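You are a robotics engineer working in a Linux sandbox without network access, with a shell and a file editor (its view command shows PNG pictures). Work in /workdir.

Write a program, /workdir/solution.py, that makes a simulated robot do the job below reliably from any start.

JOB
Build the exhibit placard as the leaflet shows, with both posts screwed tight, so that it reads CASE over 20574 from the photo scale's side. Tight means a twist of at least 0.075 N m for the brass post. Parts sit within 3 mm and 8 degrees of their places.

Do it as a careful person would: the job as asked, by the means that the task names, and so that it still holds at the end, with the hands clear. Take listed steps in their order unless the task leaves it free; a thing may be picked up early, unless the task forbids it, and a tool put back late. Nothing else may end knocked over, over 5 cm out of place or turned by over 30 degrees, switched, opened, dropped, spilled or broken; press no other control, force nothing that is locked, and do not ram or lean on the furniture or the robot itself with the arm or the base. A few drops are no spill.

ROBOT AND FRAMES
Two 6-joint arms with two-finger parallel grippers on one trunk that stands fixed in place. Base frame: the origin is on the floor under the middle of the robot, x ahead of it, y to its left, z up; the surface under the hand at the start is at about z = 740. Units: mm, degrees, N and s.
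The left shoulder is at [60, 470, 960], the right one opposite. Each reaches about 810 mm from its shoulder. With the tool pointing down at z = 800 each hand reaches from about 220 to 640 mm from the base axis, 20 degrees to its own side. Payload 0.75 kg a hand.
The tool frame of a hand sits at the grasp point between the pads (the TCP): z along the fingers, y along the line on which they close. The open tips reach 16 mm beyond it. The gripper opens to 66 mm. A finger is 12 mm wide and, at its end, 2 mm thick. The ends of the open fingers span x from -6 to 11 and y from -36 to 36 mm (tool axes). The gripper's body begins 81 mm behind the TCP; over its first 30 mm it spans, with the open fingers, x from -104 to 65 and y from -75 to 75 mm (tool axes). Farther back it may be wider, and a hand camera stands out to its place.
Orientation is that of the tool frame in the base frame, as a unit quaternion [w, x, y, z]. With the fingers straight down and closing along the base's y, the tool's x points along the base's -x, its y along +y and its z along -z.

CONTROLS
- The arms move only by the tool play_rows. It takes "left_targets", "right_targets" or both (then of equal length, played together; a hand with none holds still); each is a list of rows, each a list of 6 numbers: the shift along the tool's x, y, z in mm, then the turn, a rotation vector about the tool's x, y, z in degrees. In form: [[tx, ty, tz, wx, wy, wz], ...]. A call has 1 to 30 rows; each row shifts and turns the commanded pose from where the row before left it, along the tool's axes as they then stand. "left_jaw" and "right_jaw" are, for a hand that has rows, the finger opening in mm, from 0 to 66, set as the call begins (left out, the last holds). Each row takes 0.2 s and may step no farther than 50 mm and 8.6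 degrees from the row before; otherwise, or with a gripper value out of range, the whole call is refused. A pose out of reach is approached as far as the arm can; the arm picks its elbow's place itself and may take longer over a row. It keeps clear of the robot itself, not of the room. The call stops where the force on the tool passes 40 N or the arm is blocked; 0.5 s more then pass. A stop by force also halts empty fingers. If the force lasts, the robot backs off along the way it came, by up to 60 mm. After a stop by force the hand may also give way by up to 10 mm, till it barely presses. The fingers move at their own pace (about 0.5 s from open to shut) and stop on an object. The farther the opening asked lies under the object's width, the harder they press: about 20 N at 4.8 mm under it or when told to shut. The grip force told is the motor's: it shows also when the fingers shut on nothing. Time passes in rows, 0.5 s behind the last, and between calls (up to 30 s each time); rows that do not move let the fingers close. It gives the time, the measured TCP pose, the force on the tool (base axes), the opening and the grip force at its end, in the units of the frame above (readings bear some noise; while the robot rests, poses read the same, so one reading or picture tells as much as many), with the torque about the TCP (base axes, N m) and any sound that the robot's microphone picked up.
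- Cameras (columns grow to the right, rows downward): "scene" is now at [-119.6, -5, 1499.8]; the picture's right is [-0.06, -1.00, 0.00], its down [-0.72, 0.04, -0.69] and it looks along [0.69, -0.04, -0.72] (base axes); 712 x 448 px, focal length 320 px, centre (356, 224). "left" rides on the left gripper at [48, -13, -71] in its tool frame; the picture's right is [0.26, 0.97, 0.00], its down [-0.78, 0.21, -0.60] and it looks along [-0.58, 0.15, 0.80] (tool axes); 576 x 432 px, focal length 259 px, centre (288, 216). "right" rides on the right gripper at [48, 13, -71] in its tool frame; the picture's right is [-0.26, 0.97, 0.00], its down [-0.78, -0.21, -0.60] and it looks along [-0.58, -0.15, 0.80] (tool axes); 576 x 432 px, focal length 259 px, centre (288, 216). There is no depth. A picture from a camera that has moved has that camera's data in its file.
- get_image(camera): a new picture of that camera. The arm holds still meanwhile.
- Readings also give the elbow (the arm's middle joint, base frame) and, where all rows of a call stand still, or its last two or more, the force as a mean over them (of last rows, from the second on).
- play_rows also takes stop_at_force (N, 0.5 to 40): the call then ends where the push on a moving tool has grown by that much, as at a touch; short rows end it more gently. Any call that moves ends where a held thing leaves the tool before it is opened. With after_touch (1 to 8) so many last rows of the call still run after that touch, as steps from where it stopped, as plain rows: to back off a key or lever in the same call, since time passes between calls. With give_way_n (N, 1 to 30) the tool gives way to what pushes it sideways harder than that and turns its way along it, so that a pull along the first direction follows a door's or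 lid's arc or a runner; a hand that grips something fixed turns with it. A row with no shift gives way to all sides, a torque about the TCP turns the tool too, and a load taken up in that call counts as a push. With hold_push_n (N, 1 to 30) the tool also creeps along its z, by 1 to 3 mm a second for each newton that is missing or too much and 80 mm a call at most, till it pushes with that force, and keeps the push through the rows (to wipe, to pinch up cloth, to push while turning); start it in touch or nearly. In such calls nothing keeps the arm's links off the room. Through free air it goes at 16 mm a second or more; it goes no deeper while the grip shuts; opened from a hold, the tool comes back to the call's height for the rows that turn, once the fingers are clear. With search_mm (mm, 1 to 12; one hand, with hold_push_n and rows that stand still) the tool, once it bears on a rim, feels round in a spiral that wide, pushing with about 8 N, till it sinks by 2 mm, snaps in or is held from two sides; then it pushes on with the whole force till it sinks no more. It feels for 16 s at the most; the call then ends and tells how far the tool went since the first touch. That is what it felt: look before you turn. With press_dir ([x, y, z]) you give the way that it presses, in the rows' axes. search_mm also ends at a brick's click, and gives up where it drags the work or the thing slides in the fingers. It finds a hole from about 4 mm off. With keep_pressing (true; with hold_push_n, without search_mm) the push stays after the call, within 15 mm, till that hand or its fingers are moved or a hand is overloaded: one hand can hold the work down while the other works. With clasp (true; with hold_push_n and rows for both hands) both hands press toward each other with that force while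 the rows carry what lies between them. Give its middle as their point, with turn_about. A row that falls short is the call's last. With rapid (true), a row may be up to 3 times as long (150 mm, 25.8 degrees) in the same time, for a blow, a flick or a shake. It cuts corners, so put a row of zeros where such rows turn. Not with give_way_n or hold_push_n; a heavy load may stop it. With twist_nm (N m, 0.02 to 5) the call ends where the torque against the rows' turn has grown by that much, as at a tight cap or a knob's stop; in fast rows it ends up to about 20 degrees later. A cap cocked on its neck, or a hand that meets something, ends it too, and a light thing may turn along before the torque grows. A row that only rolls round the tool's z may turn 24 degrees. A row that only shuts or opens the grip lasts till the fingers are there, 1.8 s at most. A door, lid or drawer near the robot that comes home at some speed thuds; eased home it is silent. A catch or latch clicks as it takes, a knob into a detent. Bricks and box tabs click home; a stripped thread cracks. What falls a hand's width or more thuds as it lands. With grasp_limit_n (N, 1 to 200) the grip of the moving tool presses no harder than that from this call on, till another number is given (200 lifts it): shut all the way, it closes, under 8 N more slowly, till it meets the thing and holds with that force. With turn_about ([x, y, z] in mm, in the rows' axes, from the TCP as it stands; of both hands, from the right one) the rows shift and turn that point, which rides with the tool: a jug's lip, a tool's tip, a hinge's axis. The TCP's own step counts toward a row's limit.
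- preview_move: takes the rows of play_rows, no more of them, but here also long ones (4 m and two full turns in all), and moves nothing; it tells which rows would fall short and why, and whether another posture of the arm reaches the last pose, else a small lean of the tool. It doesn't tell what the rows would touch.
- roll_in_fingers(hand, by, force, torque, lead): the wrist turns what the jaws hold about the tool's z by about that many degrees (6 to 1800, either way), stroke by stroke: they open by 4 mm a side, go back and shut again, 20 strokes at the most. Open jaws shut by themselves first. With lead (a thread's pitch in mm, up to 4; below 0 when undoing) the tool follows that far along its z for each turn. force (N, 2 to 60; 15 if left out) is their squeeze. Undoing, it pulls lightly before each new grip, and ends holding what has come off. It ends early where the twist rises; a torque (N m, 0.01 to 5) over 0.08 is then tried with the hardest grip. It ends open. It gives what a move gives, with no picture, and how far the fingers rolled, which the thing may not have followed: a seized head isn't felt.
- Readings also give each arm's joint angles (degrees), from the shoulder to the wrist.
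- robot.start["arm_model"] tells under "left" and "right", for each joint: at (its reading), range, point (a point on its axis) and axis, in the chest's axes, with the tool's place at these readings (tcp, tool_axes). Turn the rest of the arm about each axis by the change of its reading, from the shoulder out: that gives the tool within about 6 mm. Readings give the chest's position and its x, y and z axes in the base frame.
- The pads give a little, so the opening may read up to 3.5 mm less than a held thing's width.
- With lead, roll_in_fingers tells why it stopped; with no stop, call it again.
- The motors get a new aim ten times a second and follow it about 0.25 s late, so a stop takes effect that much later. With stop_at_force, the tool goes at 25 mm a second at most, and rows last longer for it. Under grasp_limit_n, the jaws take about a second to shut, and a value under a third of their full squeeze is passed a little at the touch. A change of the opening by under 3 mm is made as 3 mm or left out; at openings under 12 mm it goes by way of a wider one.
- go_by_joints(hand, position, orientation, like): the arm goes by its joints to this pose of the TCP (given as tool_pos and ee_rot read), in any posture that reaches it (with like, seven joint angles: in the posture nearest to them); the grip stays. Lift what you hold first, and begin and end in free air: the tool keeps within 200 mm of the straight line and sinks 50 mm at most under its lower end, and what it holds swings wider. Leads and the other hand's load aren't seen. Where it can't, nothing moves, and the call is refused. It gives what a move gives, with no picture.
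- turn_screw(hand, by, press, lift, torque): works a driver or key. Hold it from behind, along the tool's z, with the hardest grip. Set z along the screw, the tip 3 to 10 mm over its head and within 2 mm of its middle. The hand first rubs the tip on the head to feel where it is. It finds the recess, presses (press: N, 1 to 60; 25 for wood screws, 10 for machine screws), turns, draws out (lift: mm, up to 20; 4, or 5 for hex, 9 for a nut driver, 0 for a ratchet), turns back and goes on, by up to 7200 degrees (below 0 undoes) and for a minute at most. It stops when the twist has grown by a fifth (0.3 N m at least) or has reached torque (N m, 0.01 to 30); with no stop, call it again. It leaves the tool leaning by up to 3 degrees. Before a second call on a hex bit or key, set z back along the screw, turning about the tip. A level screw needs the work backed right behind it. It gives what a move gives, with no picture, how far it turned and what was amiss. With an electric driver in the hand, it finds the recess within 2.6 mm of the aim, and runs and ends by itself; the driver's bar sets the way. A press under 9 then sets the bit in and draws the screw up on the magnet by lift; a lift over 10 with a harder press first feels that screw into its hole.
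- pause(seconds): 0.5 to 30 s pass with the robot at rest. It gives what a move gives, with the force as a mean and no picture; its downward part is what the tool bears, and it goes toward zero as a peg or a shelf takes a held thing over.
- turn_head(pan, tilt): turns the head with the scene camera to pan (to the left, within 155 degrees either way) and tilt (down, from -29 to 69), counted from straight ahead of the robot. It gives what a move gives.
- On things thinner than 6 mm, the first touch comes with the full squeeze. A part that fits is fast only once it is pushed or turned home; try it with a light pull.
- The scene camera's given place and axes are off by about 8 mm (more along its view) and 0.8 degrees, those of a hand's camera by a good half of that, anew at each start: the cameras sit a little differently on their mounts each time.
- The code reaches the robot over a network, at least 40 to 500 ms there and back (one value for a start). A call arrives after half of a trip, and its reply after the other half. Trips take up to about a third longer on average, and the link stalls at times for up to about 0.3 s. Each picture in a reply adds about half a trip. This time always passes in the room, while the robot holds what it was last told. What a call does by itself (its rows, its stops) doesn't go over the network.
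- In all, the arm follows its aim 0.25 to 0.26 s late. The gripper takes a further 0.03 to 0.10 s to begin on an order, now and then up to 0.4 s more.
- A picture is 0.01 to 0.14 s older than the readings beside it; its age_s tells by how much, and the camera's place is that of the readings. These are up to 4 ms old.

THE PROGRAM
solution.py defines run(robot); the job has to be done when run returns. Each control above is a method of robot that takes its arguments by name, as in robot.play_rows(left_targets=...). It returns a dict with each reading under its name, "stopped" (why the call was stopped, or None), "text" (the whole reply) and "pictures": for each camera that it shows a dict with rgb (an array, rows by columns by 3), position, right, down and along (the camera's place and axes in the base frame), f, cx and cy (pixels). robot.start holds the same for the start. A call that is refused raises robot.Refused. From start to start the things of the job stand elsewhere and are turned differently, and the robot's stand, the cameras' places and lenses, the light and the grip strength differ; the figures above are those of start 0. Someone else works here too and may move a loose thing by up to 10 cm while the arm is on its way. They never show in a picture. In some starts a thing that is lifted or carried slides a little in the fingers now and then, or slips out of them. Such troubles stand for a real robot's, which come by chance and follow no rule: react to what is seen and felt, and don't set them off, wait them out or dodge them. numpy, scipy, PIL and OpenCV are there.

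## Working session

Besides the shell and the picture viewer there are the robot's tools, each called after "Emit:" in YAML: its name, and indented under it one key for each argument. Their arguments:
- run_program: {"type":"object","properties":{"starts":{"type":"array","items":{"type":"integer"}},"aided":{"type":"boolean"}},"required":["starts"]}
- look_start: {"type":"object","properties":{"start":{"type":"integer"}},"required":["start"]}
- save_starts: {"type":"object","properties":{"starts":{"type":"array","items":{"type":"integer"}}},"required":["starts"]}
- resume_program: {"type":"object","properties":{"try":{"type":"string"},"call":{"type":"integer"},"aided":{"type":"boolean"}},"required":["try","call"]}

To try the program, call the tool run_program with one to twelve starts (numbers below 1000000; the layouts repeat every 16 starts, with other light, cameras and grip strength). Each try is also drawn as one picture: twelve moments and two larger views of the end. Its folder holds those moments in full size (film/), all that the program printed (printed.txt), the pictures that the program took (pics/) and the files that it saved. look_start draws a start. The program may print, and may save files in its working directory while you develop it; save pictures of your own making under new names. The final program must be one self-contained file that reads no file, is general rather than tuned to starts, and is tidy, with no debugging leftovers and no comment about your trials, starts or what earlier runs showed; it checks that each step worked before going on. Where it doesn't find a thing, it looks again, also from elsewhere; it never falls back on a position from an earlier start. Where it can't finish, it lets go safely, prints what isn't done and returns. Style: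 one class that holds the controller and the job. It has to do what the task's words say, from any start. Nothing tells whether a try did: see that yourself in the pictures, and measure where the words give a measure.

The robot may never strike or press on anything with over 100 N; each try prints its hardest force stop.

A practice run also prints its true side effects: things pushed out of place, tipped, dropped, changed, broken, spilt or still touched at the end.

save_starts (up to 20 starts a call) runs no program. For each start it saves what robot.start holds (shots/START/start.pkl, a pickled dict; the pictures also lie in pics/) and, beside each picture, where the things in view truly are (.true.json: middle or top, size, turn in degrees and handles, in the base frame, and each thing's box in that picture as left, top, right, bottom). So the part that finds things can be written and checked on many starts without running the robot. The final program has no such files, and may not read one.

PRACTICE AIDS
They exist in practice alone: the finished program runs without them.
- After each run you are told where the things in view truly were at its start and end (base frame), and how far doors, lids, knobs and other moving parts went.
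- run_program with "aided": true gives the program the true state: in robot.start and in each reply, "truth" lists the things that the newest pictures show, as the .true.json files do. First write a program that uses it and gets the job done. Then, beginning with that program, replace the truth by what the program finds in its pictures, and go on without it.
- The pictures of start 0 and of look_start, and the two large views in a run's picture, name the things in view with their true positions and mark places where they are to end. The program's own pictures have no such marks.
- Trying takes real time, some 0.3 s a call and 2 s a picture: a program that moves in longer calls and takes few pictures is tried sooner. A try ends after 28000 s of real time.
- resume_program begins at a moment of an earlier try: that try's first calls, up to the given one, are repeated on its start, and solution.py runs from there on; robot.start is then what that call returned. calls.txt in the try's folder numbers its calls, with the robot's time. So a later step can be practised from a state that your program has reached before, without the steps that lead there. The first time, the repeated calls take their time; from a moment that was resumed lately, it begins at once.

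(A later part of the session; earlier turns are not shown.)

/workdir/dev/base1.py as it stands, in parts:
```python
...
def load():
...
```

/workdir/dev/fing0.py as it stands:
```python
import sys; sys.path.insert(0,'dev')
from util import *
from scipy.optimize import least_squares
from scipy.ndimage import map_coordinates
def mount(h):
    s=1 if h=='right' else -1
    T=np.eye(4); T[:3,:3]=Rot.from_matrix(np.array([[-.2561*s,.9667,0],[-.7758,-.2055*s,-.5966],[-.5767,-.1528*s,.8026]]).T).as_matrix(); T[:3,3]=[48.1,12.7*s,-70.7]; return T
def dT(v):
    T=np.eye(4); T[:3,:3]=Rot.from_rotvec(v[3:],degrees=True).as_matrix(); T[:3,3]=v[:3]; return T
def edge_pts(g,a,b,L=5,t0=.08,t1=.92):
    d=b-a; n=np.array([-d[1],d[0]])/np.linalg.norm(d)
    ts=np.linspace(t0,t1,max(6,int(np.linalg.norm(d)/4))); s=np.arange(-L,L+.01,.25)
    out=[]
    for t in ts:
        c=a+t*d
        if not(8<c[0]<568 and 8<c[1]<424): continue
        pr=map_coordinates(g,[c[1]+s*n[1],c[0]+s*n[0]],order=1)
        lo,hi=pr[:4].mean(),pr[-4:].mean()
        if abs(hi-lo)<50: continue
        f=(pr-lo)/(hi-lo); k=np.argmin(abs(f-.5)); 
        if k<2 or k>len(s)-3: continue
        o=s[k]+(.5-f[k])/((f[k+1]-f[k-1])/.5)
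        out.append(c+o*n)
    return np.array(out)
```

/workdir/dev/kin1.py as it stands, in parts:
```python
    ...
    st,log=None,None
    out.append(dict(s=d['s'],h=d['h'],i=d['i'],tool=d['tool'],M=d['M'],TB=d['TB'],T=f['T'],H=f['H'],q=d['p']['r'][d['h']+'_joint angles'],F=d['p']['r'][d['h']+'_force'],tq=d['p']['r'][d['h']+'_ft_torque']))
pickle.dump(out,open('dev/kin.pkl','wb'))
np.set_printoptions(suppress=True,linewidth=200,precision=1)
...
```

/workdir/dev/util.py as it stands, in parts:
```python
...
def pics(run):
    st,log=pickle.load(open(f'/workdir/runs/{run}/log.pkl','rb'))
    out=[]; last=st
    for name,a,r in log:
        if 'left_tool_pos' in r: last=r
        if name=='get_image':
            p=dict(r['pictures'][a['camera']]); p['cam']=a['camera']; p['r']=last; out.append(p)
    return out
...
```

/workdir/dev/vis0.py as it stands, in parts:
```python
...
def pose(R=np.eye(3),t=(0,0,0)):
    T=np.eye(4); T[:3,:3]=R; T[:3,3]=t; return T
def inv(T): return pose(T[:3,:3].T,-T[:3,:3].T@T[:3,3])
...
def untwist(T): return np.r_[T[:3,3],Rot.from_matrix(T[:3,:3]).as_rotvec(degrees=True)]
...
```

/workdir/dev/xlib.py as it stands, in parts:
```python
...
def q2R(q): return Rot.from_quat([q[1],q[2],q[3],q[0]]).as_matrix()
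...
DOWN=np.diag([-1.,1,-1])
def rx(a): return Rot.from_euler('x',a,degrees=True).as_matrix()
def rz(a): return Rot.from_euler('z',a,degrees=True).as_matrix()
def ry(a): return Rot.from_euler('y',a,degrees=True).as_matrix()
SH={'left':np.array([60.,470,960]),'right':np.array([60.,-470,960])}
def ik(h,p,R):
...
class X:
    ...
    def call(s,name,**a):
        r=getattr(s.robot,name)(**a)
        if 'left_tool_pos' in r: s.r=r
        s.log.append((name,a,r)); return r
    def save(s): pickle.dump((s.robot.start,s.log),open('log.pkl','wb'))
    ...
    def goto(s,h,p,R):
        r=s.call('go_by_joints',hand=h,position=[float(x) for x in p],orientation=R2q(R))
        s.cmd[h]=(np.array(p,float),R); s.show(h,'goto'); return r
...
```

```bash
cd /workdir; cat > dev/kin2.py <<'EOF'
from base1 import *
np.set_printoptions(suppress=True,linewidth=200,precision=2)
O=pickle.load(open('dev/kin.pkl','rb'))
def chain(h,q):
    s=1 if h=='right' else -1
    q1,q2,q4,q5,q6,q7=q
    R1=rz(s*q1); p1=SH[h]; R2=R1@ry(q2); p2=p1+R2@[60,0,300]
    R3=R2@ry(q4-90); p3=p2+R3@[300,0,0]; R4=R3@rx(s*q5); R5=R4@ry(q6); R6=R5@rx(s*q7)
    T=pose(R6@np.array([[0,0,1],[0,1,0],[-1,0,0]]),p3+R6@[200,0,0])
    ax=np.array([[0,0,s],R1[:,1],R1[:,1],s*R3[:,0],R4[:,1],s*R5[:,0]]); pt=np.array([p1,p1,p2,p3,p3,p3])
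    return T,ax,pt
for o in O:
    q=np.array(o['q'])[[0,1,3,4,5,6]]; T,ax,pt=chain(o['h'],q); o['ax']=ax; o['pt']=pt
    true=o['TB']@inv(o['T'])@inv(o['M']); t=o['tool']
    o['e']=np.r_[true[:3,3]-t[:3,3],Rot.from_matrix(true[:3,:3]@t[:3,:3].T).as_rotvec(degrees=True)]
    o['J']=np.r_[np.radians(np.cross(ax,t[:3,3]-pt)).T,ax.T]
    ms=[(1,pt[1],pt[2],.9),(2,pt[2],pt[3],.8),(4,pt[3],t[:3,3],1.0)]
    tau=np.zeros(6)
    for k,a,b,m in ms:
        c=(a+b)/2
        for j in range(6):
            if j<=k or (k==2 and j==3): tau[j]+=ax[j]@np.cross(c-pt[j],[0,0,-9.81*m])/1000
    o['tau']=tau
print(untwist(inv(T)@o['tool']))
keys=sorted({(o['s'],o['h']) for o in O}); starts=[0,3,6,12]
def fit(parts):
    rows=[];ys=[]
    for o in O:
        k=keys.index((o['s'],o['h'])); t=o['tool']; R=t[:3,:3]; cols=[]
        def per(B): 
            Z=np.zeros((6,B.shape[1]*8)); Z[:,k*B.shape[1]:(k+1)*B.shape[1]]=B; return Z
        Rt=np.block([[R,np.zeros((3,3))],[np.zeros((3,3)),R]])
        cols.append(Rt[:,[0,2,4]]*[5,5,1])
        Z=np.zeros((6,12)); i=starts.index(o['s']); Z[0,3*i]=Z[1,3*i+1]=.3; Z[:3,3*i+2]=np.radians(np.cross([0,0,1],t[:3,3]-o['TB'][:3,3]))*.3; Z[5,3*i+2]=.3; cols.append(Z)
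        if 'off' in parts: cols.append(per(o['J']*1.))
        if 'tau' in parts: cols.append(o['J']*o['tau']*.5)
        if 'taup' in parts: cols.append(per(o['J']*o['tau']*.3))
        if 'tool' in parts: cols.append(per(Rt*[.5,.5,.5,.2,.2,.2]))
        if 'world' in parts: cols.append(per(np.diag([4,4,4,2,2,2.])))
        if 'gain' in parts: cols.append(per(o['J']*(np.array(o['q'])[[0,1,3,4,5,6]]-[55,30,75,0,60,0])*.01))
        if 'fric' in parts:
            tj=o['J'].T@np.r_[np.array(o['F'])*57.3/1000,o['tq']]; cols.append(o['J']*np.tanh(tj/[.7,1.5,.7,.1,.1,.05])*.5)
        if 'sgn' in parts: cols.append(o['J']*np.tanh(o['tau']/.1))
        A=np.hstack(cols); w=np.array([1,1,1,4,4,4.]); rows.append(A*w[:,None]); ys.append(o['e']*w)
    A=np.vstack(rows); y=np.concatenate(ys); W=np.ones(len(y))
    for it in range(4):
        x=np.linalg.solve(A.T@(A*W[:,None])+.5*np.eye(A.shape[1]),A.T@(W*y)); r=y-A@x; W=1/(1+(r/2)**2)
    r=r.reshape(-1,6)/w
    print(parts,'res',1.48*np.median(abs(r),0),np.std(r,0),'gauge',x[:3]*[5,5,1]); return x,r
fit([]);fit(['world']);x,r=fit(['off']);print(x[15:].reshape(8,6))
x,r=fit(['off','tau']);print(x[15:63].reshape(8,6),x[63:]*.5)
x,r=fit(['off','tau','sgn']);print(x[15:63].reshape(8,6),x[63:69]*.5,x[69:])
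x,r=fit(['off','tau','sgn','fric']);print(x[63:69]*.5,x[69:])
fit(['off','tau','sgn','tool']);fit(['off','tau','sgn','gain']);fit(['off','tau','sgn','world']);fit(['off','tau','taup','sgn']);fit(['off','tau','sgn','tool','gain','world','fric'])
EOF
python3 dev/kin2.py
```

```text
[-0.09  0.9  -0.94  0.   -0.14  0.09]
[] res [2.78 4.95 3.04 1.82 1.98 1.56] [8.72 5.63 3.74 2.13 3.12 1.57] gauge [-0.2   0.05 -0.11]
['world'] res [2.02 1.36 1.79 0.31 0.43 0.32] [8.13 4.24 3.06 0.95 2.59 0.64] gauge [-0.56 -0.13 -0.17]
['off'] res [1.37 1.03 1.32 0.29 0.46 0.16] [8.14 4.07 2.89 0.87 2.55 0.22] gauge [-0.57  0.6  -0.26]
[[-0.4  -0.69  1.2   1.   -0.16  0.63]
 [-0.97 -1.18  1.73  2.38 -1.27  0.88]
 [ 0.18  0.64 -0.65 -1.61  2.05  2.18]
 [-0.49 -0.77  0.97  1.   -0.58 -0.75]
 [ 0.62 -0.34  0.88 -1.78 -1.07  0.11]
 [ 0.87 -0.19  0.29 -2.01 -0.04  0.36]
 [ 0.51  1.03 -1.49 -4.    3.88 -3.62]
 [-1.1  -0.83  0.85  3.01  0.03  2.72]]
['off', 'tau'] res [1.33 1.07 1.3  0.3  0.47 0.15] [8.12 4.07 2.87 0.87 2.55 0.2 ] gauge [-0.58  0.75 -0.27]
[[-0.38 -0.75  1.4   0.9  -0.07  0.68]
 [-0.96 -1.26  1.94  2.37 -1.19  0.86]
 [ 0.19  0.56 -0.41 -1.7   2.12  2.22]
 [-0.48 -0.84  1.18  0.98 -0.51 -0.75]
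 [ 0.62 -0.4   1.06 -1.78 -0.96  0.11]
 [ 0.88 -0.26  0.49 -2.08  0.02  0.39]
 [ 0.51  0.95 -1.26 -4.02  3.94 -3.6 ]
 [-1.1  -0.9   1.06  2.98  0.1   2.72]] [ 0.    0.01 -0.05  0.35 -0.22  0.  ]
['off', 'tau', 'sgn'] res [1.3  1.05 1.28 0.29 0.46 0.15] [8.1  4.05 2.86 0.88 2.56 0.2 ] gauge [-0.61  0.92 -0.27]
[[-0.37 -0.44  0.83  0.89 -0.02  0.69]
 [-0.96 -0.95  1.35  2.37 -1.1   0.87]
 [ 0.2   0.87 -0.98 -1.71  2.16  2.23]
 [-0.47 -0.53  0.6   0.98 -0.43 -0.74]
 [ 0.62 -0.09  0.48 -1.77 -0.89  0.08]
 [ 0.89  0.05 -0.07 -2.1   0.05  0.42]
 [ 0.51  1.26 -1.85 -4.01  4.   -3.61]
 [-1.09 -0.59  0.48  2.98  0.18  2.73]] [ 0.    0.02 -0.11  0.33  0.04  0.  ] [ 0.   -0.41  0.83  0.01 -0.14  0.  ]
['off', 'tau', 'sgn', 'fric'] res [1.2  0.95 1.29 0.3  0.43 0.16] [8.12 4.07 2.83 0.88 2.55 0.21] gauge [-0.6   1.53 -0.28]
[ 0.    0.03 -0.12  0.27  0.1   0.  ] [-0.14 -0.17  0.14  0.06 -0.05 -0.    0.   -0.54  0.84  0.01 -0.14  0.  ]
['off', 'tau', 'sgn', 'tool'] res [1.19 0.93 1.27 0.3  0.45 0.16] [8.09 4.03 2.85 0.85 2.56 0.2 ] gauge [-0.63  0.97 -0.27]
['off', 'tau', 'sgn', 'gain'] res [1.18 0.82 1.45 0.29 0.43 0.15] [8.07 3.99 2.79 0.87 2.56 0.22] gauge [-0.52  2.12 -0.27]
['off', 'tau', 'sgn', 'world'] res [1.02 0.77 1.31 0.15 0.3  0.09] [8.   3.88 2.61 0.85 2.55 0.13] gauge [-0.6  -2.82 -0.17]
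['off', 'tau', 'taup', 'sgn'] res [1.28 0.99 1.36 0.3  0.45 0.15] [8.12 4.02 2.77 0.87 2.56 0.2 ] gauge [-0.62  0.94 -0.27]
['off', 'tau', 'sgn', 'tool', 'gain', 'world', 'fric'] res [0.95 0.56 1.2  0.14 0.31 0.1 ] [8.03 3.82 2.59 0.82 2.55 0.13] gauge [-0.53 -1.64 -0.17]
```

```bash
cd /workdir; cat > dev/kin3.py <<'EOF'
src=open('dev/kin2.py').read(); exec(src[:src.index('keys=sorted')])
for s in (0,3,6,12):
    st,log=pickle.load(open(f'runs/005_start{s}/log.pkl','rb')); hist=[st]; k=0; dq={}
    for name,a,r in log:
        if 'left_tool_pos' in r: hist.append(r)
        if name=='get_image':
            h=a['camera']
            if h!='scene': dq[k]=(np.array(hist[-1][h+'_joint angles'])-np.array(hist[-2][h+'_joint angles']))[[0,1,3,4,5,6]]
            k+=1
    for o in O:
        if o['s']==s: o['dq']=dq[o['i']]
O=[o for o in O if np.linalg.norm(o['e'][:3])<25]; print(len(O))
keys=sorted({(o['s'],o['h']) for o in O}); starts=[0,3,6,12]
def skew(v): return np.array([[0,-v[2],v[1]],[v[2],0,-v[0]],[-v[1],v[0],0]])
def fit(parts,sp=.5,sr=.12):
    rows=[];ys=[];raw=[]
    for o in O:
        k=keys.index((o['s'],o['h'])); t=o['tool']; R=t[:3,:3]; cols=[]
        def per(B): 
            Z=np.zeros((6,B.shape[1]*8)); Z[:,k*B.shape[1]:(k+1)*B.shape[1]]=B; return Z
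        Rt=np.block([[R,np.zeros((3,3))],[np.zeros((3,3)),R]])
        cols.append(Rt[:,[0,2,4]]*[5,5,1])
        Z=np.zeros((6,12)); i=starts.index(o['s']); Z[0,3*i]=Z[1,3*i+1]=.3; Z[:3,3*i+2]=np.radians(np.cross([0,0,1],t[:3,3]-o['TB'][:3,3]))*.3; Z[5,3*i+2]=.3; cols.append(Z)
        cols.append(per(o['J']*1.5))
        if 'tau' in parts: cols.append(o['J']*o['tau']*.5)
        if 'dir' in parts: cols.append(o['J']*np.tanh(o['dq'])*.5)
        if 'sgn' in parts: cols.append(o['J']*np.tanh(o['tau']/.1))
        if 'tool' in parts: cols.append(per(Rt*[.5,.5,.5,.2,.2,.2]))
        if 'world' in parts: cols.append(per(np.diag([3,3,3,1,1,1.])))
        if 'shift' in parts: cols.append(per(np.diag([4,4,4,0,0,0.])))
        if 'tilt' in parts: cols.append(per(np.r_[np.radians(-skew(t[:3,3]-SH[o['h']])),np.eye(3)]))
        if 'gain' in parts: cols.append(per(o['J']*(np.array(o['q'])[[0,1,3,4,5,6]]-[55,30,75,0,60,0])*.01))
        cam=t@o['M']; Rc=cam[:3,:3]
        B=np.block([[Rc,np.radians(-skew(t[:3,3]-cam[:3,3]))@Rc],[np.zeros((3,3)),Rc]])
        C=B@np.linalg.inv(o['H'])@B.T*1.5**2+np.diag([sp]*3+[sr]*3)**2
        Lw=np.linalg.inv(np.linalg.cholesky(C))
        A=np.hstack(cols); rows.append(Lw@A); ys.append(Lw@o['e']); raw.append((A,o['e']))
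    A=np.vstack(rows); y=np.concatenate(ys); W=np.ones(len(y))
    for it in range(4):
        Hh=A.T@(A*W[:,None])+np.eye(A.shape[1]); x=np.linalg.solve(Hh,A.T@(W*y)); r=y-A@x; W=1/(1+(r/3)**2)
    rr=np.array([e-A@x for A,e in raw])
    print(parts,'chi',(1.48*np.median(abs(r))).round(2),'ev',((W*r*r).sum()+x@x+np.linalg.slogdet(Hh)[1]).round(),'res',1.48*np.median(abs(rr),0),'gauge',x[:3]*[5,5,1],np.sqrt(np.diag(np.linalg.inv(Hh)))[:3]*[5,5,1]); return x
fit([]); x=fit(['dir']); print(x[63:]*.5)
for p in (['tau'],['sgn'],['tool'],['world'],['shift'],['tilt'],['gain'],['tilt','shift'],['world','gain'],['world','tool']): x=fit(['dir']+p)
x=fit(['dir','world']); print(x[15:63].reshape(8,6)*1.5); print(x[63:69]*.5); print(x[69:].reshape(8,6)*[3,3,3,1,1,1])
EOF
python3 dev/kin3.py
```

```text
[-0.09  0.9  -0.94  0.   -0.14  0.09]
168
[] chi 1.18 ev 1720.0 res [1.49 1.07 1.61 0.26 0.71 0.15] gauge [-0.35 -0.5  -0.26] [0.08 0.2  0.02]
['dir'] chi 1.16 ev 1739.0 res [1.44 1.1  1.58 0.3  0.7  0.15] gauge [-0.33 -0.27 -0.28] [0.08 0.21 0.02]
[ 0.    0.06  0.02 -0.04 -0.03  0.01]
['dir', 'tau'] chi 1.14 ev 1738.0 res [1.38 1.05 1.55 0.3  0.7  0.14] gauge [-0.32  0.22 -0.29] [0.08 0.26 0.02]
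['dir', 'sgn'] chi 1.13 ev 1740.0 res [1.43 1.06 1.56 0.3  0.7  0.14] gauge [-0.31 -0.   -0.29] [0.08 0.22 0.02]
['dir', 'tool'] chi 1.1 ev 1734.0 res [1.34 0.97 1.59 0.29 0.71 0.15] gauge [-0.34 -0.25 -0.28] [0.19 0.28 0.07]
['dir', 'world'] chi 0.72 ev 1356.0 res [0.93 0.8  1.11 0.17 0.34 0.11] gauge [-0.81 -1.86 -0.13] [0.09 0.35 0.02]
['dir', 'shift'] chi 0.89 ev 1515.0 res [1.06 0.93 1.19 0.23 0.53 0.11] gauge [-0.69 -2.64 -0.2 ] [0.08 0.34 0.02]
['dir', 'tilt'] chi 1.07 ev 1569.0 res [0.98 1.19 1.23 0.27 0.42 0.17] gauge [-0.41  0.54 -0.23] [0.08 0.22 0.02]
['dir', 'gain'] chi 1.04 ev 1814.0 res [1.38 0.96 1.54 0.27 0.7  0.13] gauge [-0.28  0.62 -0.29] [0.09 0.32 0.02]
['dir', 'tilt', 'shift'] chi 0.67 ev 1250.0 res [0.81 0.72 0.95 0.16 0.31 0.09] gauge [-0.75 -2.13 -0.14] [0.08 0.34 0.02]
['dir', 'world', 'gain'] chi 0.68 ev 1483.0 res [0.9  0.77 1.12 0.16 0.34 0.11] gauge [-0.76 -1.78 -0.13] [0.09 0.44 0.02]
['dir', 'world', 'tool'] chi 0.55 ev 1321.0 res [0.92 0.65 1.03 0.13 0.31 0.1 ] gauge [-0.76 -1.92 -0.14] [0.2  0.39 0.07]
['dir', 'world'] chi 0.72 ev 1356.0 res [0.93 0.8  1.11 0.17 0.34 0.11] gauge [-0.81 -1.86 -0.13] [0.09 0.35 0.02]
[[-0.69 -0.53 -0.24  2.09  0.92 -0.04]
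 [-0.69 -0.58  0.17  2.78 -0.41  0.87]
 [-0.08 -0.11 -0.39 -0.41  2.2   2.33]
 [-0.3  -0.83  0.61  1.78 -0.33 -0.64]
 [ 0.12 -0.38  0.55 -0.55 -0.72 -0.2 ]
 [ 0.4  -0.38 -0.19 -1.34  0.23 -0.2 ]
 [ 0.92 -0.07 -0.65 -3.51  3.86 -3.68]
 [-0.97 -0.8   0.5   3.35  0.49  2.73]]
[-0.    0.05  0.02 -0.01 -0.02  0.  ]
[[-2.51  2.39 -7.3   0.2  -0.87 -0.22]
 [-1.5  -5.21 -4.79 -0.2  -0.37 -0.13]
 [ 1.28 -1.61 -6.55  0.7  -1.1  -0.54]
 [ 2.08 -3.07 -4.31 -0.53 -0.59  0.32]
 [-2.75 -1.07 -3.86  0.41 -1.07 -0.45]
 [-3.69  0.56 -5.97 -0.45 -0.43  0.42]
 [ 5.88 -1.36 -6.76  0.48 -0.26  0.38]
 [ 1.62 -1.89 -3.6   0.07 -0.47  0.03]]
```

```bash
cd /workdir; cat >> dev/xlib.py <<'EOF'
def fk(h,q):
    s=1 if h=='right' else -1
    q1,q2,q4,q5,q6,q7=q
    R2=rz(s*q1)@ry(q2); R3=R2@ry(q4-90); R6=R3@rx(s*q5)@ry(q6)@rx(s*q7)
    return SH[h]+R2@[60,0,300]+R3@[300,0,0]+R6@[200,0,0],R6@np.array([[0,0,1],[0,1,0],[-1,0,0]])
def ik6(h,p,R): return ik(h,p,R)[0][[0,1,3,4,5,6]]
def jplay(x,h,qs,**kw):
    rows=[]; p0,R0=x.cmd[h]
    for q in qs:
        p,R=fk(h,q); rows.append([float(v) for v in list(R0.T@(p-p0))+list(Rot.from_matrix(R0.T@R).as_rotvec(degrees=True))]); p0,R0=p,R
    r=x.call('play_rows',**{h+'_targets':rows},**kw); x.cmd[h]=(p0,R0); r['qc']=np.array(q); return r
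EOF
cat > dev/e3.py <<'EOF'
def run(robot):
    x=X(robot); x.show=lambda *a:None
    rng=np.random.default_rng(0)
    try:
        x.goto('right',[330,-480,1020],DOWN)
        h='left'
        for p,R in (([460,100,880],rx(-20)@rz(-90)@DOWN),([330,380,860],DOWN)):
            x.goto(h,p,R); q0=ik6(h,p,R)
            amp=np.array([1,1.5,1.5,2,2,2.])
            for t in list(np.arange(0,1,.125))+list(np.arange(1,-1,-.125))+list(np.arange(-1,.6,.125)):
                jplay(x,h,[q0+amp*t])['tag']='tri'
            for k in range(8):
                q=q0+rng.normal(size=6)*1.5
                jplay(x,h,[q,q])['tag']='step'
                n=(6,10,16,24)[k%4]
                jplay(x,h,[q+amp*.7*(1-i/n)*(-1)**i for i in range(n)]+[q])['tag']=f'dith{n}'
                jplay(x,h,[q]*3)['tag']='hold'
    finally:
        x.save()
EOF
cat dev/xlib.py dev/e3.py > solution.py
cat > dev/a3.py <<'EOF'
from util import *
np.set_printoptions(suppress=True,linewidth=200,precision=2,sign=' ',floatmode='fixed')
st,log=pickle.load(open(f'runs/{sys.argv[1]}/log.pkl','rb')); h='left'
for name,a,r in log:
    if 'qc' in r:
        p=np.array(r[h+'_tool_pos']); q=ik6(h,p,q2R(r[h+'_ee_rot']))
        print(r['tag'][:6].ljust(6),'%.2f'%r['qc'][0],q-r['qc'],p-fk(h,r['qc'])[0],r[h+'_force'])
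EOF
```

```text
(no output)
```

Emit:
run_program:
  starts: [0,3]

```text
start 0: the program crashed; ended at 41 s after 46 calls; force stops 0; side effects: none; picture: runs/006_start0/film.png
truly, at the start (base frame, mm): placard base middle [445.0, -22.0, 754.0], turned -96.0 degrees; number tile middle [310.0, 300.0, 765.0], turned 176.0 degrees; number tile middle [594.0, 287.0, 765.0], turned -42.0 degrees; number tile middle [314.0, 466.0, 765.0], turned 105.0 degrees; number tile middle [318.0, 374.0, 765.0], turned -73.0 degrees; number tile middle [330.0, 169.0, 765.0], turned -6.0 degrees; letter tile middle [443.0, 495.0, 765.0], turned 0.0 degrees; letter tile middle [634.0, 401.0, 765.0], turned 60.0 degrees; letter tile middle [659.0, 241.0, 765.0], turned 106.0 degrees; letter tile middle [632.0, 195.0, 765.0], turned -178.0 degrees; letter rail middle [303.0, -11.0, 749.0], turned -103.0 degrees; title bar middle [580.0, -52.0, 758.0], turned -94.0 degrees; photo scale middle [366.0, -392.0, 748.0], turned 109.0 degrees; brass post middle [495.0, -272.0, 812.0], turned -105.0 degrees; brass post middle [479.0, -330.0, 812.0], turned -105.0 degrees; tile block middle [450.0, 315.0, 748.0], turned -90.0 degrees
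truly, at the end (base frame, mm): placard base middle [445.0, -22.0, 754.0], turned -96.0 degrees; number tile middle [310.0, 300.0, 765.0], turned 176.0 degrees; number tile middle [594.0, 287.0, 765.0], turned -42.0 degrees; number tile middle [314.0, 466.0, 765.0], turned 105.0 degrees; number tile middle [318.0, 374.0, 765.0], turned -73.0 degrees; number tile middle [330.0, 169.0, 765.0], turned -6.0 degrees; letter tile middle [443.0, 495.0, 765.0], turned 0.0 degrees; letter tile middle [634.0, 401.0, 765.0], turned 60.0 degrees; letter tile middle [659.0, 241.0, 765.0], turned 106.0 degrees; letter rail middle [303.0, -11.0, 749.0], turned -103.0 degrees; title bar middle [580.0, -52.0, 758.0], turned -94.0 degrees; photo scale middle [366.0, -392.0, 748.0], turned 109.0 degrees; brass post middle [495.0, -272.0, 812.0], turned -105.0 degrees; brass post middle [479.0, -330.0, 812.0], turned -105.0 degrees; tile block middle [450.0, 315.0, 748.0], turned -90.0 degrees; powder jar middle [365.0, -555.0, 763.0], turned -90.0 degrees
Traceback (most recent call last):
  File "solution.py", line 89, in run
    jplay(x,h,[q,q])['tag']='step'
    ~~~~~^^^^^^^^^^^
  File "solution.py", line 75, in jplay
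    r=x.call('play_rows',**{h+'_targets':rows},**kw); x.cmd[h]=(p0,R0); r['qc']=np.array(q); return r
  File "solution.py", line 33, in call
    r=getattr(s.robot,name)(**a)
Refused: row 1 steps farther than a row can; nothing moved

start 3: the program crashed; ended at 53 s after 46 calls; force stops 0; side effects: none; picture: runs/006_start3/film.png
truly, at the start (base frame, mm): placard base middle [439.0, -28.0, 754.0], turned -89.0 degrees; number tile middle [305.0, 178.0, 765.0], turned -119.0 degrees; number tile middle [397.0, 407.0, 765.0], turned -119.0 degrees; number tile middle [636.0, -131.0, 765.0], turned -71.0 degrees; number tile middle [671.0, 202.0, 765.0], turned 141.0 degrees; number tile middle [633.0, 85.0, 765.0], turned 160.0 degrees; letter tile middle [534.0, -103.0, 765.0], turned 107.0 degrees; letter tile middle [318.0, 333.0, 765.0], turned -24.0 degrees; letter tile middle [589.0, 288.0, 765.0], turned 141.0 degrees; letter tile middle [579.0, 211.0, 765.0], turned 158.0 degrees; letter rail middle [310.0, -50.0, 749.0], turned -104.0 degrees; title bar middle [581.0, -40.0, 758.0], turned 89.0 degrees; photo scale middle [462.0, -386.0, 748.0], turned 109.0 degrees; brass post middle [602.0, -285.0, 812.0], turned -64.0 degrees; brass post middle [628.0, -339.0, 812.0], turned -64.0 degrees; tile block middle [450.0, 265.0, 748.0], turned -90.0 degrees
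truly, at the end (base frame, mm): placard base middle [439.0, -28.0, 754.0], turned -89.0 degrees; number tile middle [305.0, 178.0, 765.0], turned -119.0 degrees; number tile middle [397.0, 407.0, 765.0], turned -119.0 degrees; number tile middle [636.0, -131.0, 765.0], turned -71.0 degrees; number tile middle [671.0, 202.0, 765.0], turned 141.0 degrees; number tile middle [633.0, 85.0, 765.0], turned 160.0 degrees; letter tile middle [534.0, -103.0, 765.0], turned 107.0 degrees; letter tile middle [318.0, 333.0, 765.0], turned -24.0 degrees; letter tile middle [589.0, 288.0, 765.0], turned 141.0 degrees; letter tile middle [579.0, 211.0, 765.0], turned 158.0 degrees; letter rail middle [310.0, -50.0, 749.0], turned -104.0 degrees; title bar middle [581.0, -40.0, 758.0], turned 89.0 degrees; photo scale middle [462.0, -386.0, 748.0], turned 109.0 degrees; brass post middle [602.0, -285.0, 812.0], turned -64.0 degrees; brass post middle [628.0, -339.0, 812.0], turned -64.0 degrees; tile block middle [450.0, 265.0, 748.0], turned -90.0 degrees
Traceback (most recent call last):
  File "solution.py", line 89, in run
    jplay(x,h,[q,q])['tag']='step'
    ~~~~~^^^^^^^^^^^
  File "solution.py", line 75, in jplay
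    r=x.call('play_rows',**{h+'_targets':rows},**kw); x.cmd[h]=(p0,R0); r['qc']=np.array(q); return r
  File "solution.py", line 33, in call
    r=getattr(s.robot,name)(**a)
Refused: row 1 steps farther than a row can; nothing moved
```

```bash
cd /workdir; sed -i 's/q=q0+rng.normal(size=6)\*1.5/q=q0+rng.uniform(-1,1,size=6)*.9/; s/amp\*.7\*(1-i/np.array([.6,.9,.9,1,1,1])*(1-i/' dev/e3.py; cat dev/xlib.py dev/e3.py > solution.py; python3 dev/a3.py 006_start0 | head -44
```

```text
tri    37.02 [ 0.00  0.52  0.96 -0.43  0.12  0.42] [ -4.40   4.70 -10.70] [-6.0, 4.0, 0.2]
tri    37.14 [-0.09  0.55  0.78 -0.51  0.03  0.29] [-2.69  4.85 -9.87] [-3.4, 3.8, -0.1]
tri    37.27 [-0.23  0.43  0.53 -0.33 -0.25 -0.11] [ 0.03  4.08 -7.06] [2.0, 0.1, 1.3]
tri    37.39 [-0.20  0.57  0.48 -0.34  0.13 -0.36] [-1.33  4.49 -8.28] [-2.6, 2.8, 0.2]
tri    37.52 [-0.29  0.56  0.21 -0.22  0.14 -0.23] [ 0.11  3.98 -6.63] [-0.4, 1.1, 2.3]
tri    37.64 [-0.14  0.52  0.08 -0.39 -0.11 -0.43] [ 0.77  2.56 -5.61] [1.5, -0.2, 1.8]
tri    37.77 [-0.27  0.59 -0.07 -0.23  0.20 -0.33] [ 0.93  3.12 -5.41] [0.5, 0.2, 1.1]
tri    37.89 [-0.19  0.52  0.18 -0.43 -0.21 -0.19] [ 1.01  3.16 -6.05] [1.0, 0.4, 1.5]
tri    38.02 [-0.10  0.53  0.15 -0.60 -0.20  0.07] [ 0.69  2.88 -6.11] [-1.2, 1.0, 1.5]
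tri    37.89 [ 0.00  0.83  0.28 -0.25  0.14  0.25] [-2.49  2.66 -9.35] [0.8, -1.1, 1.2]
tri    37.77 [ 0.15  0.94  0.65 -0.01 -0.09  0.60] [ -4.77   2.02 -12.01] [0.5, -1.1, -0.1]
tri    37.64 [ 0.26  1.18  0.72 -0.01  0.25  0.39] [ -7.13   2.36 -14.81] [-3.5, 1.5, -0.6]
tri    37.52 [ 0.27  1.40  0.86  0.06 -0.07  0.45] [ -7.19   2.18 -17.43] [1.1, -0.4, -1.0]
tri    37.39 [ 0.18  1.49  1.16  0.30  0.07 -0.11] [ -8.73   3.49 -19.78] [-1.2, 1.8, -1.7]
tri    37.27 [ 0.26  1.73  1.09  0.12  0.10  0.12] [ -9.07   3.38 -21.96] [-1.7, 0.8, -1.5]
tri    37.14 [ 0.35  1.91  0.88 -0.23  0.30  0.43] [ -9.09   3.35 -22.97] [-0.7, 0.3, -2.4]
tri    37.02 [ 0.17  2.06  0.77 -0.02  0.26  0.31] [ -7.70   3.70 -23.70] [-1.2, 0.6, -2.5]
tri    36.89 [ 0.21  1.91  0.97 -0.01 -0.11  0.21] [ -7.40   3.23 -23.36] [1.7, -0.9, -2.2]
tri    36.77 [ 0.21  2.00  0.91  0.10  0.03  0.27] [ -7.78   2.95 -23.96] [2.0, -0.7, -2.6]
tri    36.64 [ 0.29  2.02  1.04 -0.22  0.18  0.43] [ -8.76   3.75 -25.27] [0.2, -0.4, -2.2]
tri    36.52 [ 0.04  1.89  1.16  0.15 -0.11 -0.03] [ -7.02   4.32 -24.42] [1.1, -1.3, -2.4]
tri    36.39 [ 0.16  2.13  0.99  0.14  0.28  0.24] [ -8.46   3.68 -26.09] [-1.2, -0.2, -1.7]
tri    36.27 [ 0.16  1.86  1.26  0.24 -0.28  0.29] [ -7.59   3.03 -24.70] [3.1, -2.5, -1.5]
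tri    36.14 [ 0.15  2.07  0.86  0.12  0.40  0.21] [ -7.91   3.35 -25.12] [-0.6, -0.3, -2.9]
tri    36.02 [ 0.27  1.97  1.07 -0.03 -0.21  0.14] [ -7.21   2.35 -25.18] [2.9, -1.6, -1.5]
tri    36.14 [ 0.07  1.64  0.95  0.02 -0.43 -0.23] [ -4.61   2.75 -21.02] [3.1, -2.9, -1.5]
tri    36.27 [-0.09  1.43  0.75 -0.15 -0.30 -0.08] [ -2.79   3.83 -18.00] [2.4, -2.0, -0.2]
tri    36.39 [-0.18  1.23  0.55 -0.12  0.13 -0.24] [ -2.56   4.38 -15.19] [-0.9, 1.6, -0.9]
tri    36.52 [-0.23  1.07  0.46 -0.27 -0.27 -0.17] [ -0.32   4.12 -12.92] [2.6, -1.8, -0.2]
tri    36.64 [-0.27  0.92  0.25 -0.23 -0.27 -0.35] [  0.84   3.55 -10.27] [2.4, -1.1, 1.4]
tri    36.77 [-0.25  0.73  0.12 -0.40 -0.10 -0.44] [ 1.22  3.55 -7.86] [2.7, -1.0, 1.0]
tri    36.89 [-0.15  0.51  0.18 -0.53 -0.07  0.07] [ 0.60  3.23 -6.26] [0.7, -1.0, 1.7]
tri    37.02 [-0.22  0.50  0.21 -0.34  0.21 -0.30] [-0.20  3.80 -6.30] [-1.5, 0.5, 1.7]
tri    37.14 [-0.15  0.35  0.47 -0.57 -0.25 -0.06] [ 0.21  3.85 -6.27] [1.2, -0.9, 1.1]
tri    37.27 [-0.20  0.44  0.27 -0.38  0.01 -0.22] [ 0.13  3.58 -5.96] [0.2, 0.2, 1.8]
tri    37.39 [-0.12  0.27  0.56 -0.44 -0.43 -0.13] [ 0.07  3.29 -5.78] [1.1, -0.4, 1.2]
tri    37.52 [-0.22  0.38  0.29 -0.41 -0.04 -0.25] [ 0.41  3.78 -5.53] [-0.5, 0.9, 0.4]
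step   37.20 [ 0.18  1.39  0.12 -0.01  0.11  0.32] [ -3.70   0.65 -13.78] [3.4, -3.1, 0.9]
dith6  37.20 [ 0.00  1.28  0.87 -0.15  0.13 -0.29] [ -5.50   4.55 -16.98] [-3.3, 2.5, -0.7]
hold   37.20 [ 0.04  1.29  0.80 -0.30  0.15 -0.17] [ -5.30   4.45 -16.78] [-1.3, 1.3, 0.0]
step   38.97 [-0.08  0.46  1.52  0.26 -0.31 -0.14] [ -5.73   4.87 -12.39] [-4.2, 4.2, 0.7]
dith10 38.97 [ 0.06  1.10  0.60 -0.27  0.08  0.10] [ -4.13   3.47 -14.09] [-2.5, 1.9, 0.5]
hold   38.97 [ 0.04  1.13  0.55 -0.17  0.25  0.05] [ -4.43   3.57 -14.09] [-3.8, 2.9, -0.2]
```

Emit:
run_program:
  starts: [3]

```text
start 3: the program ran to its end; ended at 187 s after 125 calls; force stops 0; side effects: none; picture: runs/007_start3/film.png
truly, at the start (base frame, mm): placard base middle [439.0, -28.0, 754.0], turned -89.0 degrees; number tile middle [305.0, 178.0, 765.0], turned -119.0 degrees; number tile middle [397.0, 407.0, 765.0], turned -119.0 degrees; number tile middle [636.0, -131.0, 765.0], turned -71.0 degrees; number tile middle [671.0, 202.0, 765.0], turned 141.0 degrees; number tile middle [633.0, 85.0, 765.0], turned 160.0 degrees; letter tile middle [534.0, -103.0, 765.0], turned 107.0 degrees; letter tile middle [318.0, 333.0, 765.0], turned -24.0 degrees; letter tile middle [589.0, 288.0, 765.0], turned 141.0 degrees; letter tile middle [579.0, 211.0, 765.0], turned 158.0 degrees; letter rail middle [310.0, -50.0, 749.0], turned -104.0 degrees; title bar middle [581.0, -40.0, 758.0], turned 89.0 degrees; photo scale middle [462.0, -386.0, 748.0], turned 109.0 degrees; brass post middle [602.0, -285.0, 812.0], turned -64.0 degrees; brass post middle [628.0, -339.0, 812.0], turned -64.0 degrees; tile block middle [450.0, 265.0, 748.0], turned -90.0 degrees
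truly, at the end (base frame, mm): placard base middle [439.0, -28.0, 754.0], turned -89.0 degrees; number tile middle [305.0, 178.0, 765.0], turned -119.0 degrees; number tile middle [397.0, 407.0, 765.0], turned -119.0 degrees; number tile middle [636.0, -131.0, 765.0], turned -71.0 degrees; number tile middle [671.0, 202.0, 765.0], turned 141.0 degrees; number tile middle [633.0, 85.0, 765.0], turned 160.0 degrees; letter tile middle [534.0, -103.0, 765.0], turned 107.0 degrees; letter tile middle [318.0, 333.0, 765.0], turned -24.0 degrees; letter tile middle [589.0, 288.0, 765.0], turned 141.0 degrees; letter tile middle [579.0, 211.0, 765.0], turned 158.0 degrees; letter rail middle [310.0, -50.0, 749.0], turned -104.0 degrees; title bar middle [581.0, -40.0, 758.0], turned 89.0 degrees; photo scale middle [462.0, -386.0, 748.0], turned 109.0 degrees; brass post middle [602.0, -285.0, 812.0], turned -64.0 degrees; brass post middle [628.0, -339.0, 812.0], turned -64.0 degrees; tile block middle [450.0, 265.0, 748.0], turned -90.0 degrees
```

```bash
cd /workdir; python3 dev/a3.py 007_start3 | awk 'NR>37 && NR<=61 || NR>61 && NR%2==0 && NR<=98 || NR>98 && /dith/' | cut -c1-110; python3 - <<'EOF'
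import pickle
st,log=pickle.load(open('/workdir/runs/007_start3/log.pkl','rb'))
for i in (0,1,2,63): print(log[i][0],{k:v for k,v in log[i][1].items() if 'targets' not in k},log[i][2]['text'].replace('\n',' | ')[:900])
EOF
```

```text
step   37.26 [-0.04  1.64  0.98 -0.14 -0.03  0.14] [ -5.33   5.04 -21.01] [-1.0, 0.7, -2.1]
dith6  37.26 [ 0.07  1.47  0.61  0.04 -0.27 -0.21] [ -3.83   2.14 -17.21] [4.3, -3.1, -0.7]
hold   37.26 [ 0.07  1.44  0.66  0.02 -0.30 -0.12] [ -3.93   2.24 -17.21] [1.9, -3.3, 0.1]
step   37.21 [ 0.13  0.72  0.44 -0.27 -0.37  0.44] [-2.00  1.26 -9.27] [2.0, -1.6, 1.4]
dith10 37.21 [ 0.16  1.08  0.67 -0.35  0.14  0.10] [ -5.10   3.16 -14.17] [-3.1, 2.0, -0.6]
hold   37.21 [ 0.14  0.98  0.86 -0.26 -0.16 -0.02] [ -4.90   3.06 -14.07] [-1.7, 1.0, -0.4]
step   37.66 [-0.23  2.07  0.48  0.00 -0.20 -0.45] [ -2.33   4.69 -21.91] [4.7, -2.7, -1.8]
dith16 37.66 [ 0.13  1.60  0.86  0.02 -0.25  0.32] [ -5.53   2.89 -19.61] [0.4, -1.0, -1.4]
hold   37.66 [ 0.12  1.62  0.77  0.00 -0.17  0.34] [ -5.33   2.79 -19.31] [0.7, -0.5, -1.8]
step   36.66 [ 0.08  0.87  0.94 -0.02  0.27  0.07] [ -6.15   3.51 -13.65] [-4.1, 1.6, -0.8]
dith24 36.66 [ 0.04  0.84  0.87 -0.00 -0.11  0.06] [ -4.45   2.91 -12.75] [0.7, 0.5, 0.4]
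hold   36.66 [ 0.03  0.86  0.85 -0.00 -0.11  0.06] [ -4.35   2.91 -12.85] [0.2, 0.1, 0.3]
step   37.22 [-0.24  0.98  0.15 -0.37  0.11  0.10] [ -0.07   4.14 -10.38] [1.7, -2.1, -0.3]
dith6  37.22 [ 0.09  1.03  0.74  0.03 -0.25 -0.07] [ -4.17   2.24 -13.48] [2.3, -2.4, -1.0]
hold   37.22 [ 0.09  1.03  0.74  0.03 -0.25 -0.07] [ -4.17   2.24 -13.48] [1.7, -2.1, -0.3]
step   37.36 [-0.04  0.95  0.92 -0.11  0.08  0.55] [ -4.64   4.34 -14.35] [-3.2, 3.2, -0.7]
dith10 37.36 [ 0.04  0.96  0.80 -0.06  0.10  0.22] [ -4.84   3.34 -13.75] [-2.9, 1.8, -0.2]
hold   37.36 [ 0.04  0.91  0.88 -0.02 -0.03  0.17] [ -4.74   3.24 -13.55] [-2.2, 2.3, -0.6]
step   36.99 [ 0.30  0.45  0.32  0.05 -0.10  0.06] [-3.66 -0.88 -5.87] [-1.6, 1.4, 0.4]
dith16 36.99 [ 0.04  0.98  0.64  0.05  0.03  0.02] [ -4.46   2.72 -12.57] [-2.9, 1.9, -0.2]
hold   36.99 [ 0.04  1.00  0.59  0.04  0.06  0.03] [ -4.36   2.62 -12.47] [-3.3, 3.3, -0.1]
step   37.19 [-0.17  2.05  0.64 -0.06  0.34 -0.03] [ -5.00   5.71 -23.21] [0.1, 1.1, -2.4]
dith24 37.19 [ 0.08  1.61  0.12 -0.09  0.30  0.12] [ -3.70   1.91 -16.21] [0.4, -0.4, -0.2]
hold   37.19 [ 0.08  1.62  0.09 -0.10  0.33  0.13] [ -3.60   1.91 -16.11] [0.2, -0.2, -0.3]
tri    18.43 [ 0.02  1.13  0.08  0.24  0.06 -0.48] [-2.90  0.20 -5.90] [3.5, -1.0, -1.8]
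tri    18.68 [-0.15  0.75  0.26 -0.05 -0.20 -0.36] [-2.12  1.61 -4.64] [2.8, -1.2, -0.1]
tri    18.93 [-0.25  0.34  0.09 -0.04 -0.15 -0.25] [-0.30  1.48 -2.00] [2.1, -0.7, 0.6]
tri    19.18 [-0.17  0.22  0.13 -0.47  0.13 -0.12] [-1.04  2.51 -1.48] [-1.1, 1.1, 0.8]
tri    19.43 [-0.30  0.04  0.19 -0.03 -0.15 -0.22] [-0.36  1.70 -0.90] [0.2, 0.6, 1.5]
tri    19.18 [-0.01  0.54  0.47 -0.22  0.26  0.33] [-4.84  2.31 -4.08] [-1.6, 0.6, -0.8]
tri    18.93 [ 0.18  0.82  0.70  0.27  0.38  0.08] [-8.00  1.08 -6.30] [-1.4, -0.5, -2.2]
tri    18.68 [ 0.27  1.09  0.79  0.47  0.01 -0.18] [-8.12  0.11 -8.14] [-0.3, -1.2, -3.9]
tri    18.43 [ 0.39  0.99  0.76  0.07  0.18  0.57] [-8.00  0.50 -7.70] [0.8, -1.8, -2.8]
tri    18.18 [ 0.38  0.98  0.76  0.30  0.16  0.19] [-8.04 -0.15 -7.89] [0.4, -0.8, -4.1]
tri    17.93 [ 0.37  1.03  0.80  0.17  0.26  0.40] [-8.54  0.37 -8.51] [-1.0, -0.7, -2.8]
tri    17.68 [ 0.15  0.95  0.74  0.47  0.38 -0.24] [-8.20  0.55 -8.04] [-0.8, -1.0, -3.2]
tri    17.43 [ 0.26  1.02  0.81  0.28 -0.16  0.35] [-6.90 -0.01 -8.81] [1.0, -1.2, -1.6]
tri    17.68 [ 0.02  0.61  0.41 -0.23  0.12 -0.02] [-3.90  1.75 -4.94] [0.2, -0.1, -1.1]
tri    17.93 [-0.24  0.38 -0.01  0.18  0.17 -0.45] [-0.84  1.07 -1.91] [2.1, -0.7, 0.2]
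tri    18.18 [-0.21 -0.04  0.22  0.23  0.05 -0.46] [-1.44  0.95 -0.69] [-1.2, -0.4, 1.2]
tri    18.43 [-0.01  0.02 -0.02 -0.39  0.22  0.25] [-0.30  1.20 -0.00] [1.2, 0.4, 1.6]
tri    18.68 [-0.24 -0.08  0.01 -0.06  0.16 -0.33] [-0.02  1.41  0.36] [0.4, 0.4, 1.5]
tri    18.93 [-0.24 -0.08  0.04 -0.18  0.36 -0.03] [-0.80  1.98  0.30] [0.5, 0.5, 1.7]
dith6  17.69 [-0.08  0.24  0.38 -0.08  0.12 -0.35] [-3.20  1.64 -2.53] [1.6, 0.4, 0.2]
dith10 18.14 [ 0.01  0.63  0.34  0.05  0.09 -0.10] [-3.66  0.98 -4.52] [0.2, -0.7, -0.6]
dith16 18.26 [ 0.00  0.35  0.45  0.15  0.41 -0.10] [-4.98  1.23 -3.59] [-0.1, -0.2, -0.1]
dith24 17.89 [ 0.02  0.53  0.19  0.17  0.20 -0.24] [-3.02  0.42 -3.30] [1.3, -1.1, -0.6]
dith6  18.33 [ 0.23  0.54  0.40  0.11  0.08  0.05] [-4.38 -0.03 -4.16] [1.0, -0.7, -0.2]
dith10 19.24 [ 0.10  0.63  0.27  0.18  0.43 -0.07] [-4.59  0.60 -4.06] [2.7, -1.3, -0.4]
dith16 18.28 [ 0.22  0.56  0.29  0.12  0.27 -0.04] [-4.28 -0.03 -3.84] [-0.6, -1.6, -0.9]
dith24 19.20 [ 0.16  0.45  0.24  0.02  0.24  0.35] [-3.41  0.28 -3.13] [-0.1, 0.0, -0.7]
go_by_joints {'hand': 'right', 'position': [330.0, -480.0, 1020.0], 'orientation': [0.0, 0.0, 1.0, 0.0]} clock: 1.7 | left_tool_pos: [339.4, 96.1, 994.0] | left_ee_rot: [-0.007, 0.003, 1.0, 0.009] | left_force: [1.2, -0.1, 0.3] | left_ft_torque: [-0.04, 0.0, 0.0] | left_finger_gap: 65.9 | left_grasp_force: 0.2 | left_joint angles: [53.2, 22.9, 0.0, 70.8, 0.1, 87.5, 52.9] | left_elbow: [163.0, 332.9, 1213.0] | right_tool_pos: [330.6, -478.6, 1015.1] | right_ee_rot: [-0.011, 0.0, 1.0, 0.0] | right_force: [4.0, 0.8, 2.5] | right_ft_torque: [0.04, 0.07, -0.06] | right_finger_gap: 65.9 | right_grasp_force: 0.0 | right_joint angles: [-1.8, -15.1, 0.0, 114.7, 0.0, 81.6, -1.9] | right_elbow: [39.1, -469.0, 1265.0] | chest position: [0.1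, 0.1, 960.2] | chest axes: [[1.0, -0.0001, 0.0], [0.0001, 1.0, 0.0], [0.0, 0.0, 1.0]] | head pan, tilt: [-3.8, 49.1]
go_by_joints {'hand': 'left', 'position': [460.0, 100.0, 880.0], 'orientation': [0.12278780396897282, 0.6963642403200189, 0.6963642403200191, -0.12278780396897283]} clock: 4.2 | left_tool_pos: [456.7, 101.0, 873.8] | left_ee_rot: [0.111, 0.695, 0.7, -0.122] | left_force: [-1.5, 0.1, 1.5] | left_ft_torque: [0.07, 0.06, 0.0] | left_finger_gap: 65.9 | left_grasp_force: 0.1 | left_joint angles: [37.3, 35.3, 0.0, 75.7, 18.1, 59.2, -60.4] | left_elbow: [237.1, 336.1, 1170.0] | right_tool_pos: [330.1, -478.7, 1014.9] | right_ee_rot: [-0.011, 0.0, 1.0, 0.0] | right_force: [3.9, 0.8, 1.4] | right_ft_torque: [0.01, 0.04, -0.06] | right_finger_gap: 65.9 | right_grasp_force: 0.0 | right_joint angles: [-1.9, -15.2, 0.0, 114.9, 0.0, 81.6, -1.9] | right_elbow: [39.1, -469.0, 1265.0] | chest position: [0.1, 0.1, 960.2] | chest axes: [[1.0, 0.0, 0.0], [0.0, 1.0, 0.0], [0.0, 0.0, 1.0]] | head pan, tilt: [-3.8, 49.1]
play_rows {} clock: 5.2 | left_tool_pos: [456.6, 100.3, 873.0] | left_ee_rot: [0.114, 0.698, 0.696, -0.123] | left_force: [1.2, -1.1, 2.1] | left_mean force: [0.54, -1.04, 1.65] | left_ft_torque: [0.08, 0.04, 0.04] | left_finger_gap: 65.9 | left_grasp_force: 0.1 | left_joint angles: [37.2, 35.4, 0.0, 75.9, 18.5, 58.8, -61.2] | left_elbow: [237.1, 336.1, 1170.0] | right_tool_pos: [330.0, -478.9, 1015.0] | right_ee_rot: [-0.011, 0.0, 1.0, 0.0] | right_force: [2.8, 0.1, 0.2] | right_mean force: [3.68, 0.29, 1.27] | right_ft_torque: [-0.02, 0.07, -0.04] | right_finger_gap: 65.9 | right_grasp_force: 0.1 | right_joint angles: [-1.9, -15.2, 0.0, 114.9, 0.0, 81.6, -1.9] | right_elbow: [39.1, -469.0, 1265.0] | left joints allow a turn about the tool's z of: [110.0, -230.0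] | chest position: [0.1, 0.1, 960.2] | chest axes: [[1.0, 0.0, 0.0], [0.0, 1.0, 0.0], [0.0, 0.0, 1.0]] | head pan, tilt: [-3.8, 49.1]
go_by_joints {'hand': 'left', 'position': [330.0, 380.0, 860.0], 'orientation': [0.0, 0.0, 1.0, 0.0]} clock: 96.5 | left_tool_pos: [327.5, 379.5, 854.0] | left_ee_rot: [-0.01, 0.006, 1.0, 0.004] | left_force: [3.2, -1.7, -1.7] | left_ft_torque: [-0.04, 0.03, -0.03] | left_finger_gap: 65.9 | left_grasp_force: 0.0 | left_joint angles: [18.7, 1.4, 0.0, 131.5, 0.0, 48.2, 18.0] | left_elbow: [122.9, 447.9, 1257.8] | right_tool_pos: [328.1, -479.9, 1015.5] | right_ee_rot: [-0.009, 0.0, 1.0, 0.0] | right_force: [1.3, 0.0, -0.2] | right_ft_torque: [0.02, 0.01, 0.01] | right_finger_gap: 65.9 | right_grasp_force: 0.2 | right_joint angles: [-2.1, -15.7, 0.0, 115.2, 0.0, 81.5, -2.1] | right_elbow: [36.2, -469.1, 1265.0] | chest position: [0.1, 0.1, 960.2] | chest axes: [[1.0, 0.0001, 0.0], [-0.0001, 1.0, 0.0], [0.0, 0.0, 1.0]] | head pan, tilt: [-3.8, 49.1]
```

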